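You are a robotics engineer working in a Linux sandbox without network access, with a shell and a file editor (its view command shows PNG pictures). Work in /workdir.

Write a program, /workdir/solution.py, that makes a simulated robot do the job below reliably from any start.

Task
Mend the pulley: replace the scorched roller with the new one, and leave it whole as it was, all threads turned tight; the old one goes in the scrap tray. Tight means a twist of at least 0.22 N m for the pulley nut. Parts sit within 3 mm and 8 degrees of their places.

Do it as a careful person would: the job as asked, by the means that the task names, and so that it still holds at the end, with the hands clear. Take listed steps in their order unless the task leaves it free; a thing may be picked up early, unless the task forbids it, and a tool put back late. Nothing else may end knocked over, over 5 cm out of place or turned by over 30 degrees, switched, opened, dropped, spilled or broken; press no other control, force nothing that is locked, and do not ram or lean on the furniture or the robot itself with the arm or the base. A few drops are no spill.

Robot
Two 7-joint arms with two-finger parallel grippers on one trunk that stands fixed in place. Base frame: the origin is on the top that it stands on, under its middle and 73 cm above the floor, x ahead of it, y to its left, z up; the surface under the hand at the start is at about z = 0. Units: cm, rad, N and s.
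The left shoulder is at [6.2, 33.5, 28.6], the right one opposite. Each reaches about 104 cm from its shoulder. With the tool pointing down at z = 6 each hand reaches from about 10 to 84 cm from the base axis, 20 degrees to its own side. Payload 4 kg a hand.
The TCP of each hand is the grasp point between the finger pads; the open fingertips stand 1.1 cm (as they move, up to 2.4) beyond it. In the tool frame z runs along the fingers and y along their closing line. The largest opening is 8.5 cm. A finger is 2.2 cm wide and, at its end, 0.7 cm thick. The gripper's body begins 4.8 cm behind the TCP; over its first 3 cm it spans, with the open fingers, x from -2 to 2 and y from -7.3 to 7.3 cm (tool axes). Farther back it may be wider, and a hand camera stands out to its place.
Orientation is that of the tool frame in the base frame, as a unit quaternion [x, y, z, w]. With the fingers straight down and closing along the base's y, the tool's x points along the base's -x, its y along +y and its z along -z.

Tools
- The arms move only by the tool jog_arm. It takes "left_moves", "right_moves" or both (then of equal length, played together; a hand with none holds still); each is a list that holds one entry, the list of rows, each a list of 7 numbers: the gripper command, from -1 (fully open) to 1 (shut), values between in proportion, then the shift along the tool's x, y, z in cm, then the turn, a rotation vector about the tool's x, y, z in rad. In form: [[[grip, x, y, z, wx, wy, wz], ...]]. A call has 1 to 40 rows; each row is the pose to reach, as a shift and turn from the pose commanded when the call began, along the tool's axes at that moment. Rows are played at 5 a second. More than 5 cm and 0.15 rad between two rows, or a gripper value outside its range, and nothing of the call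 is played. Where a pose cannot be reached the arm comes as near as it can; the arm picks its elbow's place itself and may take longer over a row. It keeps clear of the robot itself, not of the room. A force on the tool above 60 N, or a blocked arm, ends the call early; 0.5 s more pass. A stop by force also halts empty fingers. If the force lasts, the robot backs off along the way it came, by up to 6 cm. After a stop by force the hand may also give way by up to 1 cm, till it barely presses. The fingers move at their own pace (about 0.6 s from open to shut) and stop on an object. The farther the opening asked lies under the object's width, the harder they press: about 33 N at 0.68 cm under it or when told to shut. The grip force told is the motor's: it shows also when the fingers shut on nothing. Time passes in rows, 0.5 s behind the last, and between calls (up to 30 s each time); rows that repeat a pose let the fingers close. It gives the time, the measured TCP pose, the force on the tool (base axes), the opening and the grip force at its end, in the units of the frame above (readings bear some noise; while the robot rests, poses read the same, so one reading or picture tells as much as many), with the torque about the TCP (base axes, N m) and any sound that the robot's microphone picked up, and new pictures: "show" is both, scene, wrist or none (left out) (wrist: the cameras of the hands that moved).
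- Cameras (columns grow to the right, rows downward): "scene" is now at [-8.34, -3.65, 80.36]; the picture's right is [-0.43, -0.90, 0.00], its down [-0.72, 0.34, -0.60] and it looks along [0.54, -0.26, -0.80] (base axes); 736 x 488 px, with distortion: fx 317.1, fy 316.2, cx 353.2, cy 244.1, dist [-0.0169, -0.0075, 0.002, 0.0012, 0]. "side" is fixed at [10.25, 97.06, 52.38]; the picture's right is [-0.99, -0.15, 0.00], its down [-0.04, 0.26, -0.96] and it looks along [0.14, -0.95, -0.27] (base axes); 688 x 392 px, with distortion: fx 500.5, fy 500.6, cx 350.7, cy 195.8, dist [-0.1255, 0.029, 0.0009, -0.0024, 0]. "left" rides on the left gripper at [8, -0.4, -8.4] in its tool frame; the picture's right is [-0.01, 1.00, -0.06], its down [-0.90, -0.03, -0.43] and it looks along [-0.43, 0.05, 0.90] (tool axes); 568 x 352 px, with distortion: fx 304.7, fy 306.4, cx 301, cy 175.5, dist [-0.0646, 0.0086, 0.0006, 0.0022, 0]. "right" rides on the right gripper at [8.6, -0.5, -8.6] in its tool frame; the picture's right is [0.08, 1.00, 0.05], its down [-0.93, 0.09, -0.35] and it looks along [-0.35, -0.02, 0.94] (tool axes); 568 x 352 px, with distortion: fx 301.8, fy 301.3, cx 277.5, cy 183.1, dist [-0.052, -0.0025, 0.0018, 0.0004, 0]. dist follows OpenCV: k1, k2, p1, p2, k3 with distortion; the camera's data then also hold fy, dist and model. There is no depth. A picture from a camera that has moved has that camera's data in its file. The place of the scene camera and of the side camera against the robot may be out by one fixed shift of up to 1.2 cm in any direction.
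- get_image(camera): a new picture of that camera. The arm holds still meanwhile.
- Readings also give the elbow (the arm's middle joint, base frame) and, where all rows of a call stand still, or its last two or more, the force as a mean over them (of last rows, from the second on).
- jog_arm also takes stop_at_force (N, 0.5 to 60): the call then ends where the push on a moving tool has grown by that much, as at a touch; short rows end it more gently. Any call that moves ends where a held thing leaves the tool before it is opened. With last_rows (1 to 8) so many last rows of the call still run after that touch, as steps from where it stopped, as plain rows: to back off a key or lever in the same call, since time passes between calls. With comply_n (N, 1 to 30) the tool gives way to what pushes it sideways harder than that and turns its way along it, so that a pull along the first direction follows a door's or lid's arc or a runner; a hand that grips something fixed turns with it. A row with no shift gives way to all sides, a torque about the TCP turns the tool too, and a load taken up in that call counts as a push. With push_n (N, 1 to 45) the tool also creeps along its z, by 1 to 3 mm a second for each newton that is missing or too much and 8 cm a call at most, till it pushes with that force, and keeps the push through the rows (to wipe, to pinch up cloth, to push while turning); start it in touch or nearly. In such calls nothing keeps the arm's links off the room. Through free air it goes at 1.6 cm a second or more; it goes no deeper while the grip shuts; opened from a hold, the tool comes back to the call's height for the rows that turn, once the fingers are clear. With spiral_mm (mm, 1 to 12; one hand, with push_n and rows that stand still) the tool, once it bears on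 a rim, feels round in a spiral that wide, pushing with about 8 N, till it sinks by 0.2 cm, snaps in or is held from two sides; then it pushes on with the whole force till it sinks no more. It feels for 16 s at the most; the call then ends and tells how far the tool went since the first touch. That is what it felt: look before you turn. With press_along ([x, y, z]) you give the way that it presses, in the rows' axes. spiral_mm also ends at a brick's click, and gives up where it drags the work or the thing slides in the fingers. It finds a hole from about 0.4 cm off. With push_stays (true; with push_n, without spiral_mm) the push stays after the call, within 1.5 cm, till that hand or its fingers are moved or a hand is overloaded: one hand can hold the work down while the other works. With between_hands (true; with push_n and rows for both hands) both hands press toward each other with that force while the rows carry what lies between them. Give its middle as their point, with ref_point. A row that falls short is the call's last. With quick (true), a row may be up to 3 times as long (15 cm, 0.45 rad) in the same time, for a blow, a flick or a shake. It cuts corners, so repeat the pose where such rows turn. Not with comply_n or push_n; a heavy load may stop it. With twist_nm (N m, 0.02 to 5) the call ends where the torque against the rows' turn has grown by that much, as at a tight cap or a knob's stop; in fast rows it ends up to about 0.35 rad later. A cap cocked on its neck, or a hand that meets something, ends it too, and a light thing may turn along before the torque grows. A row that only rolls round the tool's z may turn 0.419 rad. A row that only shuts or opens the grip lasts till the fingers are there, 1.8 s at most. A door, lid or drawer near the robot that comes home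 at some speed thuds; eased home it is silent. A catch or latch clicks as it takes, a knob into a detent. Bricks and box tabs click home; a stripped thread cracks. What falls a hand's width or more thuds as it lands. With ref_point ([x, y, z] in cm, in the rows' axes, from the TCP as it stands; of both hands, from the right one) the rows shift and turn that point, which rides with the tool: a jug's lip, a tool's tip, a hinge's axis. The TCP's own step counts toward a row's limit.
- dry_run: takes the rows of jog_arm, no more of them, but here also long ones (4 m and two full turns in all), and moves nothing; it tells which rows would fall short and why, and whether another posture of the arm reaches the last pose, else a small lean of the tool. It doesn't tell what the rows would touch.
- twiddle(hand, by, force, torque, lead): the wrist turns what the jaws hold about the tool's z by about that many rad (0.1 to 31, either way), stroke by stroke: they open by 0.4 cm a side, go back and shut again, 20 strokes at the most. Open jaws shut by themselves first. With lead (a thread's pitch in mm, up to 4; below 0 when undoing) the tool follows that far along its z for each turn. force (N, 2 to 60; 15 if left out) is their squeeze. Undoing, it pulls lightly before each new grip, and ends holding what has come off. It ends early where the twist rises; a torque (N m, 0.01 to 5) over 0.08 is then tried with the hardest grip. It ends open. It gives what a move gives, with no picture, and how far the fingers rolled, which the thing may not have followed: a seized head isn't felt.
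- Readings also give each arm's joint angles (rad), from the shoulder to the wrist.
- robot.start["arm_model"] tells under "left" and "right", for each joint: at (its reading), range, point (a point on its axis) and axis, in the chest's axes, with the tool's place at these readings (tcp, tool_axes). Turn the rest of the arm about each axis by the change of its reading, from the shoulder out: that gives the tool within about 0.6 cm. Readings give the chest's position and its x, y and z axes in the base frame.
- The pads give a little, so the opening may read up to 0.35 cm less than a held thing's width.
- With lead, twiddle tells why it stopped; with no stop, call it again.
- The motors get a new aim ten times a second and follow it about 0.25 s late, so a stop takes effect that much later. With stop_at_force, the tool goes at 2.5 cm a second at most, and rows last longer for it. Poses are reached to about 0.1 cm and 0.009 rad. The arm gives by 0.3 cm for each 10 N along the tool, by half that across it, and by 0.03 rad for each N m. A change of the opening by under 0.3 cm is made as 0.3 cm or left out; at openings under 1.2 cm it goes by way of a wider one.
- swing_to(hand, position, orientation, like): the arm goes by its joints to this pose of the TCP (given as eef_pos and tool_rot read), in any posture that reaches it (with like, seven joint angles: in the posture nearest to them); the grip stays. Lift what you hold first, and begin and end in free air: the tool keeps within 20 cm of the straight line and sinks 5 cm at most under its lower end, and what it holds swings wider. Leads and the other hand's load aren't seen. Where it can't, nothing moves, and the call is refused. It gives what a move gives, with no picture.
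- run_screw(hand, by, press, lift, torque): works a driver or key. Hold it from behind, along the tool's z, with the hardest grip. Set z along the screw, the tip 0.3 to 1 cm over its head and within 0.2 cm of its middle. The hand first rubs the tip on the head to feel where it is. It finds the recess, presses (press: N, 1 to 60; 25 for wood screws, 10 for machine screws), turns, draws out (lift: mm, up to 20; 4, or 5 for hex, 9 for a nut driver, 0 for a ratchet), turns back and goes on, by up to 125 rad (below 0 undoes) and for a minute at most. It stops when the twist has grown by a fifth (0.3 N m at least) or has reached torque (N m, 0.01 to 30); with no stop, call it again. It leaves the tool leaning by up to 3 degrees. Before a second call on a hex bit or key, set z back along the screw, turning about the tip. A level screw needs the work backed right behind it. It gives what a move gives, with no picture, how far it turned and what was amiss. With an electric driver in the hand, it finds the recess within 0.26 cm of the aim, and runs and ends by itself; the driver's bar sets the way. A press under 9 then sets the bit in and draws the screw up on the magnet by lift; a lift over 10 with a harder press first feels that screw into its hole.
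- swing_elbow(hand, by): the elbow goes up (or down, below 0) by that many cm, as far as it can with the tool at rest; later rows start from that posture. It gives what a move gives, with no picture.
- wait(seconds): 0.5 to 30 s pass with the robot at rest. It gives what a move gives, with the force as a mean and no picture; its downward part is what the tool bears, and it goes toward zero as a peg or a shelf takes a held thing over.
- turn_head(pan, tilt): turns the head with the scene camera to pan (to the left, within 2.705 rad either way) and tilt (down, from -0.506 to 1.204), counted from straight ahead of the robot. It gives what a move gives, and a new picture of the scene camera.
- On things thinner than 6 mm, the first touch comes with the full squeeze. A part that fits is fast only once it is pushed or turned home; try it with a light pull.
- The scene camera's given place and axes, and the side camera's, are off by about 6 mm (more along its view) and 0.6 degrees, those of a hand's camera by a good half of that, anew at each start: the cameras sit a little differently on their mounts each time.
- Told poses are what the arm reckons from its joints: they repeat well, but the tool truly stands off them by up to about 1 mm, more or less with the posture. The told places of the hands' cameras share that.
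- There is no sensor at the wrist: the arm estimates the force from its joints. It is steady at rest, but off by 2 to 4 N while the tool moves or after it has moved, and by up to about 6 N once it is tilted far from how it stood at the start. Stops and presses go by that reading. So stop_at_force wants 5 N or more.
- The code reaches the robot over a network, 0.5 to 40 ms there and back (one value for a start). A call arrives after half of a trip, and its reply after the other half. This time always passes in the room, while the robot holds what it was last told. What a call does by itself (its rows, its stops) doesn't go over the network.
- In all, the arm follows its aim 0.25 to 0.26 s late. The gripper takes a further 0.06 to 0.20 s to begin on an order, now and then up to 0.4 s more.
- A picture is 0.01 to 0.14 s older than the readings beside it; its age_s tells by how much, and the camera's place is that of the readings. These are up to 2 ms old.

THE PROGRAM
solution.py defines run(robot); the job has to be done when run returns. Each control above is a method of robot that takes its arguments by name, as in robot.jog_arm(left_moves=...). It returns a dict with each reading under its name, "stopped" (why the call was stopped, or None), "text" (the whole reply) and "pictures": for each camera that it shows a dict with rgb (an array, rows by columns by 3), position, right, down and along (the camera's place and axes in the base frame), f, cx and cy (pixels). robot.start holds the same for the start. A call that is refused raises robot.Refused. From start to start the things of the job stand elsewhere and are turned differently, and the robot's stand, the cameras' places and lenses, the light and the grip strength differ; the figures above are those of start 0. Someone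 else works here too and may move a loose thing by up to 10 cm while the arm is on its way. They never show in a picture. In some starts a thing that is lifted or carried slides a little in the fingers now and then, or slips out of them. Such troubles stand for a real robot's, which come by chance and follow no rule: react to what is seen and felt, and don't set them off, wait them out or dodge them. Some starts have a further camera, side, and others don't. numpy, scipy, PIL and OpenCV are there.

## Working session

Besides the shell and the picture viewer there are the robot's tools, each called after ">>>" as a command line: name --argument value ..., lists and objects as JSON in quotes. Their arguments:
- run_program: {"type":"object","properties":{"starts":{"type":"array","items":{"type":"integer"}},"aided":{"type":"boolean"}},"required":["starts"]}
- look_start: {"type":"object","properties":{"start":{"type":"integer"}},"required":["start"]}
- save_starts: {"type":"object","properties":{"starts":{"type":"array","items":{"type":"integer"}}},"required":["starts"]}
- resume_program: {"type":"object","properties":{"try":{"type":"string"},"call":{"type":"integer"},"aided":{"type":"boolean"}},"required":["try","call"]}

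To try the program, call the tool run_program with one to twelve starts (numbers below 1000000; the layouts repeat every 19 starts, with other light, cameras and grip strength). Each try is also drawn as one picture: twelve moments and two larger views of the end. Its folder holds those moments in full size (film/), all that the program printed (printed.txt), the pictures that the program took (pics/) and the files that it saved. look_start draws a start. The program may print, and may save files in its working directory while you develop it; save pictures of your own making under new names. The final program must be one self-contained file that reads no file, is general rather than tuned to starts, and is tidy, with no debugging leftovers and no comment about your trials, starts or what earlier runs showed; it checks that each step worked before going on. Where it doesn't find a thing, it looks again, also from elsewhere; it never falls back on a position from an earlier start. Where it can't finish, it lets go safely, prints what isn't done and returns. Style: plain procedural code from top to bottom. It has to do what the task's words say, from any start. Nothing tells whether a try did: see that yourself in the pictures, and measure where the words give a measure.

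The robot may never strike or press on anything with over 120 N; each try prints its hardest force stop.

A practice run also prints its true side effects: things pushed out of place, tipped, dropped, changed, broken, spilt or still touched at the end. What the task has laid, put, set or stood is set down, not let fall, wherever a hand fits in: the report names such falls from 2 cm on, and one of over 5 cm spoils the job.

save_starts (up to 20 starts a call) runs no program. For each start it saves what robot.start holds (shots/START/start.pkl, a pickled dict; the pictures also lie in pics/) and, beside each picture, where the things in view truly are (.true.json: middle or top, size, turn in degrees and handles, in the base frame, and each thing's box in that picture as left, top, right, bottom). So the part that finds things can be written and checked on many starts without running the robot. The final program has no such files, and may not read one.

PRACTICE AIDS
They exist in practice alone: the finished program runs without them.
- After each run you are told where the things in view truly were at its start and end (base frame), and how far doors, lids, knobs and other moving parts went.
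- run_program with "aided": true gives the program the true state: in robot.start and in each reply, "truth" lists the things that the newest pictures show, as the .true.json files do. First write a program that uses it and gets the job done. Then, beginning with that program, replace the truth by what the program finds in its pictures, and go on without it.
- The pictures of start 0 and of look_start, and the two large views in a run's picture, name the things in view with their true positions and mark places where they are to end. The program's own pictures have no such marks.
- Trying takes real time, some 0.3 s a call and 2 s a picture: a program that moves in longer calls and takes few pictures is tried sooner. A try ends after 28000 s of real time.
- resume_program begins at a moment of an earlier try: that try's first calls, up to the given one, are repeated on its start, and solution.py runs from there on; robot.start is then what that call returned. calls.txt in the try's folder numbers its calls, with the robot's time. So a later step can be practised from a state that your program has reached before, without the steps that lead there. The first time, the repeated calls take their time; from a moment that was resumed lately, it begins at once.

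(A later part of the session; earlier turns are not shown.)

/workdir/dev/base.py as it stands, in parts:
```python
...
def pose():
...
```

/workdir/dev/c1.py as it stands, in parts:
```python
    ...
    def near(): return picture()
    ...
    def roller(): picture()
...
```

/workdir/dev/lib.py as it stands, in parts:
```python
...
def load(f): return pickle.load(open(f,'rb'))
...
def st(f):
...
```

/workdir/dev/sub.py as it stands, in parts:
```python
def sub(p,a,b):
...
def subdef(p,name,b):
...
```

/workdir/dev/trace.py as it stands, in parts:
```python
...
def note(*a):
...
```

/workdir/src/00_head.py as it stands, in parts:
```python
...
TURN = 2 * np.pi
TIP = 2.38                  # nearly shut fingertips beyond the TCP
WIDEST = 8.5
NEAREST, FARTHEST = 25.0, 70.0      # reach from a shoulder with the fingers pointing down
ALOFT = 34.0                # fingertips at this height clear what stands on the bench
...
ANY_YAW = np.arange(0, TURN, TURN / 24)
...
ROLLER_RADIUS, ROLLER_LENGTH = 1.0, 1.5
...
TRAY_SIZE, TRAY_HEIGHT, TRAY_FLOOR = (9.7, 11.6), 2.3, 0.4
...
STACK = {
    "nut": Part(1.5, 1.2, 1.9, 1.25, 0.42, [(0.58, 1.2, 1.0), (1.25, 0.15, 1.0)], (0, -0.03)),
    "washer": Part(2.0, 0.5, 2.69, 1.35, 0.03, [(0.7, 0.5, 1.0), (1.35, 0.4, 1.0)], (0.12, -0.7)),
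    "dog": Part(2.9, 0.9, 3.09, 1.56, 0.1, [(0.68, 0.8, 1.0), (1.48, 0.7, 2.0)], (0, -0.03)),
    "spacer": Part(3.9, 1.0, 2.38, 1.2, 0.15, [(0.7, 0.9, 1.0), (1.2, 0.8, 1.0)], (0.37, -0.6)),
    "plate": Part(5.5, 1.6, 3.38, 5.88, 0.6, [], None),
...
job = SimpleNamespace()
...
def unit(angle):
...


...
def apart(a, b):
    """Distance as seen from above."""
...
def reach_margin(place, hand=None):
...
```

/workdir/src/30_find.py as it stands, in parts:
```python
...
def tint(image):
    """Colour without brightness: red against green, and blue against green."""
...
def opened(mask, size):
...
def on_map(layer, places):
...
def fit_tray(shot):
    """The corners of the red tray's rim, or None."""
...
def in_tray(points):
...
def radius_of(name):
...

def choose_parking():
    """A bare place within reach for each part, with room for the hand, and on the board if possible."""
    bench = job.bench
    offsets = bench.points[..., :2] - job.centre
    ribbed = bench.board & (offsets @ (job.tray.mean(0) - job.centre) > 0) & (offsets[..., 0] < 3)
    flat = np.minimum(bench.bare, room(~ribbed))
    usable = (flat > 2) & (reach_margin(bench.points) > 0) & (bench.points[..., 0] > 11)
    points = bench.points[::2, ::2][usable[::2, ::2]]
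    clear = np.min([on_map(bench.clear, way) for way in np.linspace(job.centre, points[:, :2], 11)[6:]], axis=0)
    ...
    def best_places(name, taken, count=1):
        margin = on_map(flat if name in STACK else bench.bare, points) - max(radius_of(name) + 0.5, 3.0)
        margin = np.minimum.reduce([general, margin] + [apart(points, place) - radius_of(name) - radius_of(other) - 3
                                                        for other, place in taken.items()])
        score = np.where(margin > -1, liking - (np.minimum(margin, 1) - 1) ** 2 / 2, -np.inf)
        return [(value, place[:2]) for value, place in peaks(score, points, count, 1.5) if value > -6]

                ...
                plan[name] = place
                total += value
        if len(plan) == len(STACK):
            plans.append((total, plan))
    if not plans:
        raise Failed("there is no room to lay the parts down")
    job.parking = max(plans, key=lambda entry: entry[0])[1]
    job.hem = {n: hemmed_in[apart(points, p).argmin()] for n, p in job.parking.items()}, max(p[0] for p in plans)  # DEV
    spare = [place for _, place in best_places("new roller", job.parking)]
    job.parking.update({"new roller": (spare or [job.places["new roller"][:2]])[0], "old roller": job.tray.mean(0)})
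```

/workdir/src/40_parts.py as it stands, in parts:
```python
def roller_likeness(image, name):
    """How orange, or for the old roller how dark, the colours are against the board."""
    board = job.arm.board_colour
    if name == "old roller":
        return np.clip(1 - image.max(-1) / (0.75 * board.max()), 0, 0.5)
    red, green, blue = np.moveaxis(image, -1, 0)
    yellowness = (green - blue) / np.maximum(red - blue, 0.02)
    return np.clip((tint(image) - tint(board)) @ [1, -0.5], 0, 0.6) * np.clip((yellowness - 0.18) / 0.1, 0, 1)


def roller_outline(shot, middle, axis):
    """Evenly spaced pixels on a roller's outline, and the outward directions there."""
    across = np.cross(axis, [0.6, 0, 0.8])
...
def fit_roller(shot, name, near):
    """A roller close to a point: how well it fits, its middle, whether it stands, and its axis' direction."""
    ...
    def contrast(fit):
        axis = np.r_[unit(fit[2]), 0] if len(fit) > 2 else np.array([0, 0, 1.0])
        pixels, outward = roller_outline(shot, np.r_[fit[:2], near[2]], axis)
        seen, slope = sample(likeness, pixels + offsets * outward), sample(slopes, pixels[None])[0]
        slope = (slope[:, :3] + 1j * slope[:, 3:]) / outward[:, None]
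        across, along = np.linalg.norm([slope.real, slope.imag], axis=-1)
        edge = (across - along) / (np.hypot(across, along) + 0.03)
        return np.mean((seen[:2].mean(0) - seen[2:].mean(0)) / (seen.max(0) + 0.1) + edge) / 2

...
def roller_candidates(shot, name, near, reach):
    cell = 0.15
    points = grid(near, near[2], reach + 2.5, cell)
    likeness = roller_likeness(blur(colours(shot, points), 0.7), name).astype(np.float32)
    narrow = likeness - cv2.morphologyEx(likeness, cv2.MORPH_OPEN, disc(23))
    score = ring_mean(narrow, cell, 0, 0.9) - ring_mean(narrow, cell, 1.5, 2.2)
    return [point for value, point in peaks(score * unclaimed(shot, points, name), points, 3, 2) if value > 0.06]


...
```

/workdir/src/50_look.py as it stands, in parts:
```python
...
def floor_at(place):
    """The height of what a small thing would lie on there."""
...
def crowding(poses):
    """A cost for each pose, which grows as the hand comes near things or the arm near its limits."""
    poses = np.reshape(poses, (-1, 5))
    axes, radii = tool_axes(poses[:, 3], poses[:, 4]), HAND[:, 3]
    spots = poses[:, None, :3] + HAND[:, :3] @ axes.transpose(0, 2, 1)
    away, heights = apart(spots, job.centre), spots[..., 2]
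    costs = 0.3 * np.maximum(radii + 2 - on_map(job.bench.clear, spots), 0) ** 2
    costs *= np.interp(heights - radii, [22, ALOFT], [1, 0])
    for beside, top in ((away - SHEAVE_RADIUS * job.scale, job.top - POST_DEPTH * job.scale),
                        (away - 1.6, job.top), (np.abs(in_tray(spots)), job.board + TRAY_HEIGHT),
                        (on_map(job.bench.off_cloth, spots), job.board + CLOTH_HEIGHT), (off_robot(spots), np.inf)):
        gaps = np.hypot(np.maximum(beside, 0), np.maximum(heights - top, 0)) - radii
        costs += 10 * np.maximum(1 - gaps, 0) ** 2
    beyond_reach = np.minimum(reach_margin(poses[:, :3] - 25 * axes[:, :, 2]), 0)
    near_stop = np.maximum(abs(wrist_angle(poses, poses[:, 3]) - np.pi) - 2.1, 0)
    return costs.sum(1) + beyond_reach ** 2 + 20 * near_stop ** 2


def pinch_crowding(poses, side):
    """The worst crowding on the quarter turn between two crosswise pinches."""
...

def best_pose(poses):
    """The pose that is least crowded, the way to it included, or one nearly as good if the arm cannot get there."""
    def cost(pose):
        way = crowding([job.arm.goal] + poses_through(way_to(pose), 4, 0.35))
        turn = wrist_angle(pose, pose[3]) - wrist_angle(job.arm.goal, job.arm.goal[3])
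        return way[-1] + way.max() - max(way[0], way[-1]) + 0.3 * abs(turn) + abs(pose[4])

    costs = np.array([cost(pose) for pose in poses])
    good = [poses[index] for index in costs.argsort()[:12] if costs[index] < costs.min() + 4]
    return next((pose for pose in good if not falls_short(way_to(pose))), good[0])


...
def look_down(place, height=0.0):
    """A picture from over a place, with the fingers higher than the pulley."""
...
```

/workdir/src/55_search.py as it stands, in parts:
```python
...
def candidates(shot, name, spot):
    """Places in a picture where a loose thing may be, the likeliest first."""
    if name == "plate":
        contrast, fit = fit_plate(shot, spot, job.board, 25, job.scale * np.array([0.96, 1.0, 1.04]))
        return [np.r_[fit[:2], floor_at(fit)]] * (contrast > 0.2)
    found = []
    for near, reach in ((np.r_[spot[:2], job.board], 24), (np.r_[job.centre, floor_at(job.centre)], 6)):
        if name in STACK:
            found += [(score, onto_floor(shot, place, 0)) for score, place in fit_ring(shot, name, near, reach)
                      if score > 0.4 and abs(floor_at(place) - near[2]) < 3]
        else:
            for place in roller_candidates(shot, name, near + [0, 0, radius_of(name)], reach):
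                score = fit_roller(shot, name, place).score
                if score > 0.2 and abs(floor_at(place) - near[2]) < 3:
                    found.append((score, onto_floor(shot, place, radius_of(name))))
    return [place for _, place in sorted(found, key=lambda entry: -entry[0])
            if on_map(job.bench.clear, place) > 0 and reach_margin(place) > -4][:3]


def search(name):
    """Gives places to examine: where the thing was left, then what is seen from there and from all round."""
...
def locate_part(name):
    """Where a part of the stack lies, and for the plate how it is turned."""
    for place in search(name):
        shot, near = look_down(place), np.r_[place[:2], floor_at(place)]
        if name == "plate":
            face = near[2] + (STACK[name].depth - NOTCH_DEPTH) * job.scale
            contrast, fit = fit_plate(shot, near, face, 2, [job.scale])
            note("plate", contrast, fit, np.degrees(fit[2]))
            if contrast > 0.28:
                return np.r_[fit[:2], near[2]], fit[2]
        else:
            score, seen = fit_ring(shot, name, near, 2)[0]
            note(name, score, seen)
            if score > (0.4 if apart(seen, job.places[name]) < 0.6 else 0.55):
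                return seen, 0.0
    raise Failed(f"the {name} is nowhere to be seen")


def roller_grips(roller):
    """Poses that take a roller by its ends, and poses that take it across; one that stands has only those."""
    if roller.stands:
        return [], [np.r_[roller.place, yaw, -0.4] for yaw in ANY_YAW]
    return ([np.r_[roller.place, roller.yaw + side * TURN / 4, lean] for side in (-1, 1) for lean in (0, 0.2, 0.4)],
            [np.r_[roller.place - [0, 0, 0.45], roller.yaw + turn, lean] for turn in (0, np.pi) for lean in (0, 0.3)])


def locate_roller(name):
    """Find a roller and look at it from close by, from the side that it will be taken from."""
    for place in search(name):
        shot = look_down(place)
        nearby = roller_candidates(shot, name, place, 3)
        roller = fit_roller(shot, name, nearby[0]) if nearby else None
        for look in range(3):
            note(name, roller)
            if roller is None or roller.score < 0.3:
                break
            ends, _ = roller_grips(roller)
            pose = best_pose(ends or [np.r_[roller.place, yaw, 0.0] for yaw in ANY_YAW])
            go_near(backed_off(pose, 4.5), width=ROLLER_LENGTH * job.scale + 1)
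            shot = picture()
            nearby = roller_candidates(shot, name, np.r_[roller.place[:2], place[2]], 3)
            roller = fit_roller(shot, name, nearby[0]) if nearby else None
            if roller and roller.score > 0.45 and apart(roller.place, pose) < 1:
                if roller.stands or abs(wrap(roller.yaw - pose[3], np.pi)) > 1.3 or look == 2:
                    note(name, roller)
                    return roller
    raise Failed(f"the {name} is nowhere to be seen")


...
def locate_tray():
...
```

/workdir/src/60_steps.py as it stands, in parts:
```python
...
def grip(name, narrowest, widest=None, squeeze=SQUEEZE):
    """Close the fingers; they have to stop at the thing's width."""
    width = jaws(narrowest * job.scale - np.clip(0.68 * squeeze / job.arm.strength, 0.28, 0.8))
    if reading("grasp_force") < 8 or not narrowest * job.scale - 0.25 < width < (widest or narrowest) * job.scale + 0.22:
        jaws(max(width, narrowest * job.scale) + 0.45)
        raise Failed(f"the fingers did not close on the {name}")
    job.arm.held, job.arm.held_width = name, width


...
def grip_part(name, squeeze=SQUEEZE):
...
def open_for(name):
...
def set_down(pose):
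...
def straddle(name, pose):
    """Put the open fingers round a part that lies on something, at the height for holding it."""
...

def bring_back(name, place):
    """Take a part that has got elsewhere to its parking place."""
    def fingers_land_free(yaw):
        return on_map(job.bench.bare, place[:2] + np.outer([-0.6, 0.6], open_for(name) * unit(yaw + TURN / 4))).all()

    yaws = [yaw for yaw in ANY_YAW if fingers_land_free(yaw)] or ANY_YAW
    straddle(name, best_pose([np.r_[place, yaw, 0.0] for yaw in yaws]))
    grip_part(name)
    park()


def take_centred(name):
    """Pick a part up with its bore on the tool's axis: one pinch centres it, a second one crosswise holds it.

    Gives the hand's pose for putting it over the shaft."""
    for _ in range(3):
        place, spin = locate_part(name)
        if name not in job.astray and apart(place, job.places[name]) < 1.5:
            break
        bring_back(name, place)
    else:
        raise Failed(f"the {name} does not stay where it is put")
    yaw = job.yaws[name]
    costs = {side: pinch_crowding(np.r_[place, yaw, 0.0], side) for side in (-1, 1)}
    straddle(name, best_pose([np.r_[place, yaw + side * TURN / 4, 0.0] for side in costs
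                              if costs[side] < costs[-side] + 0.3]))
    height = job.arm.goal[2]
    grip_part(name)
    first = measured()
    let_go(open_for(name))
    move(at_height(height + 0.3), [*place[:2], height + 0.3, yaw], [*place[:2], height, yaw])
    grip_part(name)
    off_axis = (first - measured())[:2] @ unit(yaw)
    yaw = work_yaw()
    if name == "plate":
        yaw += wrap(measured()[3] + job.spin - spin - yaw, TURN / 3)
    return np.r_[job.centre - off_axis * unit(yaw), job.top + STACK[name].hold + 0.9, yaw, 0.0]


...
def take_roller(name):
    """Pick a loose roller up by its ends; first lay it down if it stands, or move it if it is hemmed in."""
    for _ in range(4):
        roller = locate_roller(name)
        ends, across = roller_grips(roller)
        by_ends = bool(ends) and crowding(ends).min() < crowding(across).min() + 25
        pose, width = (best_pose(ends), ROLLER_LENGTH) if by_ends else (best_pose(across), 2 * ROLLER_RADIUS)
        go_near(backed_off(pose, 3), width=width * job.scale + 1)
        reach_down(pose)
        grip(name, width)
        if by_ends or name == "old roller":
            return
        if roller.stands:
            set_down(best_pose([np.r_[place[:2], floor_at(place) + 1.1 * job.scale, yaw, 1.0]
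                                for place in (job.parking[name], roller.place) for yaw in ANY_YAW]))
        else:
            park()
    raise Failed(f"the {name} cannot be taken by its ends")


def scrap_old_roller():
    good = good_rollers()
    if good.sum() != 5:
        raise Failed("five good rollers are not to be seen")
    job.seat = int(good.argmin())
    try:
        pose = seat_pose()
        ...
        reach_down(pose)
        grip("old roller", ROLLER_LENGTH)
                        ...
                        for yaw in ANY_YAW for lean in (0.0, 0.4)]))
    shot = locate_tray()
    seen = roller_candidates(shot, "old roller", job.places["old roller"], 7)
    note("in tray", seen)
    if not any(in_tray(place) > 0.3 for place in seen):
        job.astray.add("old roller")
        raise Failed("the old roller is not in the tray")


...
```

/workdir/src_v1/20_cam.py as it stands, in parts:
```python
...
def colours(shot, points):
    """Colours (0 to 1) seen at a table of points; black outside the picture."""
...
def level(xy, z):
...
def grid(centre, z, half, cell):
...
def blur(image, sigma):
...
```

```bash
cd /workdir && cat > /tmp/e.py <<'EOF'
exec(open('/workdir/dev/sub.py').read())
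subdef('40_parts.py','roller_likeness','''
def roller_likeness(image, name):
    """How orange, or for the old roller how dark and grey, the colours are against the board."""
    board = job.arm.board_colour
    shade = tint(image) - tint(board)
    if name == "old roller":
        greyness = np.clip((0.28 - np.abs(shade[..., 0] + 0.08)) / 0.13, 0, 1)
        return np.clip(0.9 - image.max(-1) / board.max(), 0, 0.4) * greyness
    red, green, blue = np.moveaxis(image, -1, 0)
    yellowness = (green - blue) / np.maximum(red - blue, 0.02)
    return np.clip(shade @ [1, -0.5], 0, 0.6) * np.clip((yellowness - 0.18) / 0.1, 0, 1)
''')
sub('40_parts.py','points, 3, 2) if value > 0.06]','points, 5, 2) if value > 0.06]')
open('/workdir/src/55_search.py','a').write('''def old_roller_in_tray():
    shot = locate_tray()
    points = grid(job.tray.mean(0), job.board + TRAY_HEIGHT, 8, 0.15)
    grey = roller_likeness(blur(colours(shot, points), 0.7), "old roller") > 0.12
    return opened(grey & (in_tray(points) > 0.3), 5).any()


''')
sub('60_steps.py','''    shot = locate_tray()
    seen = roller_candidates(shot, "old roller", job.places["old roller"], 7)
    note("in tray", seen)
    if not any(in_tray(place) > 0.3 for place in seen):
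''','''    if not old_roller_in_tray():
''')
EOF
python /tmp/e.py; cat > /tmp/c.py <<'EOF'
exec(open('dev/lib.py').read())
out=[]
for d in sorted(glob.glob('runs/03[12]*')+glob.glob('runs/024*')+glob.glob('runs/029*')):
    f=sorted(glob.glob(d+'/p*locate_tray*'))
    if len(f)<2: continue
    r=[]
    for g in f[:2]:
        s=st(g); job.tray=fit_tray(s); locate_tray=lambda: s; r.append(int(old_roller_in_tray()))
    p=job.places.get('old roller')
    if p is None: continue
    c=candidates(s,'old roller',p)
    out.append('%s:%d%d %s %.2f'%(d[14:],*r,[int(apart(x,p)) for x in c],fit_roller(s,'old roller',p).score))
print(' | '.join(out))
EOF
python /tmp/c.py
```

```text
10:01 [0, 10, 21] 0.50 | 11:01 [0, 9, 15] 0.41 | 13:01 [0, 14, 8] 0.50 | 14:01 [0, 13, 18] 0.47 | 6:01 [0, 21, 23] 0.50 | 7:01 [0, 10, 18] 0.56 | 9:01 [0, 9, 21] 0.53 | 16:01 [9, 21, 17] 0.46 | 17:01 [0, 13, 16] 0.52 | 18:01 [0, 17, 21] 0.48 | 19:01 [0, 10, 18] 0.43 | 42:01 [0, 9] 0.44 | 51:01 [0, 9, 8] 0.45 | 52:01 [0, 17, 18] 0.47 | 53:01 [0, 18, 18] 0.52 | 54:01 [0, 20, 17] 0.47 | 55:01 [0, 12, 18] 0.47 | 58:01 [0, 9, 20] 0.49 | 60:01 [0, 16, 18] 0.45 | 63:01 [0, 11] 0.48 | 65:01 [0, 21, 18] 0.49 | 69:01 [0, 9, 20] 0.46 | 57:01 [0, 18, 19] 0.43 | 59:01 [0, 18, 18] 0.42 | 61:01 [0, 10, 18] 0.47 | 62:01 [0, 16, 16] 0.40 | 64:01 [0, 13, 16] 0.43 | 66:01 [0, 20, 10] 0.41 | 67:01 [0, 10, 23] 0.42 | 68:01 [0, 14, 7] 0.45 | 70:01 [0, 17, 8] 0.42 | 72:01 [0, 17, 17] 0.50 | 74:01 [0, 10, 27] 0.45 | 75:01 [0, 11, 15] 0.44
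```

```bash
cd /workdir && python - <<'EOF'
import pickle,numpy as np
s=pickle.load(open('shots/0/start.pkl','rb')); m=s['arm_model']['left']
print(np.round(m['point'],1),m['tcp'],m['range'])
EOF
cat > /tmp/e.py <<'EOF'
exec(open('/workdir/dev/sub.py').read())
sub('00_head.py','WIDEST = 8.5\n','''WRIST = 33.0                # from the fingertips to the wrist's middle
WIDEST, FINGER_WIDTH = 8.5, 2.2
''')
sub('50_look.py','poses[:, :3] - 25 * axes','poses[:, :3] - WRIST * axes')
sub('50_look.py','def best_pose(poses):','def best_pose(poses, extra_costs=0.0):')
sub('50_look.py','np.array([cost(pose) for pose in poses])','np.array([cost(pose) for pose in poses]) + np.ravel(extra_costs)')
sub('30_find.py','''    spare = [place for _, place in best_places("new roller", job.parking)]
    job.parking.update({"new roller": (spare or [job.places["new roller"][:2]])[0], "old roller": job.tray.mean(0)})
''','')
sub('30_find.py','on_map(flat if name in STACK else bench.bare, points)','on_map(flat, points)')
sub('30_find.py','''def choose_parking():''','''def room_for(name, points):
    """How far the points are from whatever else lies on the bench."""
    gaps = [apart(points, place) - radius_of(other) for other, place in job.places.items() if other != name]
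    return np.min([on_map(job.bench.bare, points), np.abs(in_tray(points))] + gaps, axis=0)


def choose_parking():''')
subdef('60_steps.py','park','''
def pinch_pose(places, yaw, lean=0.0):
    """The pose that has the fingertips, or with a lean their lower corners, at a place."""
    shift = np.r_[-np.clip(2.5 * lean, -0.5, 0.5) * unit(yaw), FINGER_WIDTH / 2 * abs(np.sin(lean))]
    return level(level(places + shift, yaw), lean)


def park(tilt=0.0):
    """Set the held thing down where it can be pinched from two sides: at its parking place, or any free one."""
    name, points = job.arm.held, job.bench.points[::8, ::8]
    places = [job.parking[name]] if name in job.parking else points[room_for(name, points) > 3.5]
    hold = job.scale * (STACK[name].hold if name in STACK else ROLLER_RADIUS - tilt / 2)
    places, choices = np.array([np.r_[place[:2], floor_at(place) + hold] for place in places]), []
    for yaw in ANY_YAW:
        poses, upright = pinch_pose(places, yaw, job.arm.held_lean + tilt), pinch_pose(places, yaw)
        costs = np.minimum(pinch_crowding(upright, -1), pinch_crowding(upright, 1)) + 0.02 * apart(places, job.centre)
        best = np.argmin(costs + crowding(poses))
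        choices.append((poses[best], 2 * costs[best]))
    set_down(best_pose(*zip(*choices)))
''')
subdef('60_steps.py','bring_back','''
def bring_back(name, place):
    """Take a part that has got elsewhere to its parking place; the hand leans if it has to."""
    poses = [pinch_pose(place, yaw, lean) for yaw in ANY_YAW for lean in (0.0, -0.2, 0.2, -0.4, 0.4)]
    fingers = [place[:2] + np.outer([-0.6, 0.6], open_for(name) * unit(pose[3] + TURN / 4)) for pose in poses]
    tightness = np.maximum(1.5 - room_for(name, np.array(fingers)), 0).sum(1)
    straddle(name, best_pose(poses, 3 * tightness + [5 * abs(pose[4]) for pose in poses]))
    grip_part(name)
    park()
''')
sub('60_steps.py','''    job.arm.held, job.arm.held_width = name, width''','''    job.arm.held, job.arm.held_width, job.arm.held_lean = name, width, job.arm.goal[4]''')
sub('60_steps.py','''    costs = {side: pinch_crowding(np.r_[place, yaw, 0.0], side) for side in (-1, 1)}
    straddle(name, best_pose([np.r_[place, yaw + side * TURN / 4, 0.0] for side in costs
                              if costs[side] < costs[-side] + 0.3]))
''','''    straddle(name, best_pose([pinch_pose(place, yaw + side * TURN / 4) for side in (-1, 1)],
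                             [2 * pinch_crowding(pinch_pose(place, yaw), side) for side in (-1, 1)]))
''')
sub('60_steps.py','''        if roller.stands:
            set_down(best_pose([np.r_[place[:2], floor_at(place) + 1.1 * job.scale, yaw, 1.0]
                                for place in (job.parking[name], roller.place) for yaw in ANY_YAW]))
        else:
            park()
''','''        park(tilt=1.4 if roller.stands else 0.0)
''')
sub('55_search.py','''    for place in search(name):
        shot = look_down(place)
        nearby''','''    for place in search(name):
        shot, place = look_down(place), np.r_[place[:2], floor_at(place) + radius_of(name)]
        nearby''')
sub('55_search.py','roller.score > 0.45 and','roller.score > 0.37 and')
sub('55_search.py','reach_margin(place) > -4]','reach_margin(place) > -11]')
sub('55_search.py','for lean in (0, 0.2, 0.4)],','for lean in (0, -0.2, 0.2, -0.4, 0.4)],')
sub('40_parts.py','''        axis = np.r_[unit(fit[2]), 0] if len(fit) > 2 else np.array([0, 0, 1.0])
        pixels, outward = roller_outline(shot, np.r_[fit[:2], near[2]], axis)
''','''        axis = np.r_[unit(fit[2]), 0] if len(fit) > 2 else np.array([0, 0, 1.0])
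        height = near[2] - axis[2] * (ROLLER_RADIUS - ROLLER_LENGTH / 2) * job.scale
        pixels, outward = roller_outline(shot, np.r_[fit[:2], height], axis)
''')
EOF
python /tmp/e.py; ./build.sh; cat exp.sh dev/resume.py; ls dev
```

```text
[[  6.   33.  -12.8]
 [  6.2  33.5   0. ]
 [ 14.4  31.1  19.2]
 [ 22.   27.6  38.6]
 [ 37.4  13.6  39.4]
 [ 45.5   6.8  39.8]
 [ 45.5   6.8  23.1]] [45.51, 6.8, 8.88] [[-3.05433, 3.05433], [-2.19911, 2.19911], [-3.05433, 3.05433], [0.03491, 2.53073], [-3.05433, 3.05433], [-2.04204, 2.04204], [-3.05433, 3.05433]]
unused: ['_N']
#!/bin/bash
cd /workdir; cat src/[0-8]*.py dev/resume.py dev/$1.py dev/trace.py > solution.py; python dev/lint.py solution.py

def shoulder(hand=None): return np.array([6.2,33.5 if (hand or job.arm.name)=='left' else -33.5])
def restore(robot,folder,pic=None,held=None,width=None):
    import pickle,glob
    vars(job).update(pickle.load(open('/workdir/runs/'+folder+'/job.pkl','rb')))
    if pic: vars(job).update(pickle.load(open(glob.glob('/workdir/runs/%s/p%03d*'%(folder,pic))[0],'rb'))['state'])
    job.robot,job.now=robot,robot.start; forget_aim()
    job.arm.held=held; job.arm.held_width=reading('opening'); job.arm.width=0 if held else reading('opening')
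base.py
c1.py
cam.py
e1.py
e2.py
e3.py
e4.py
e5.py
e6.py
e7.py
lib.py
lint.py
mot.py
resume.py
show.py
sub.py
sum.sh
t1.py
t2.py
t3.py
t4.py
t5.py
t6.py
t7.py
trace.py
truth.py
x1.py
x2.py
```

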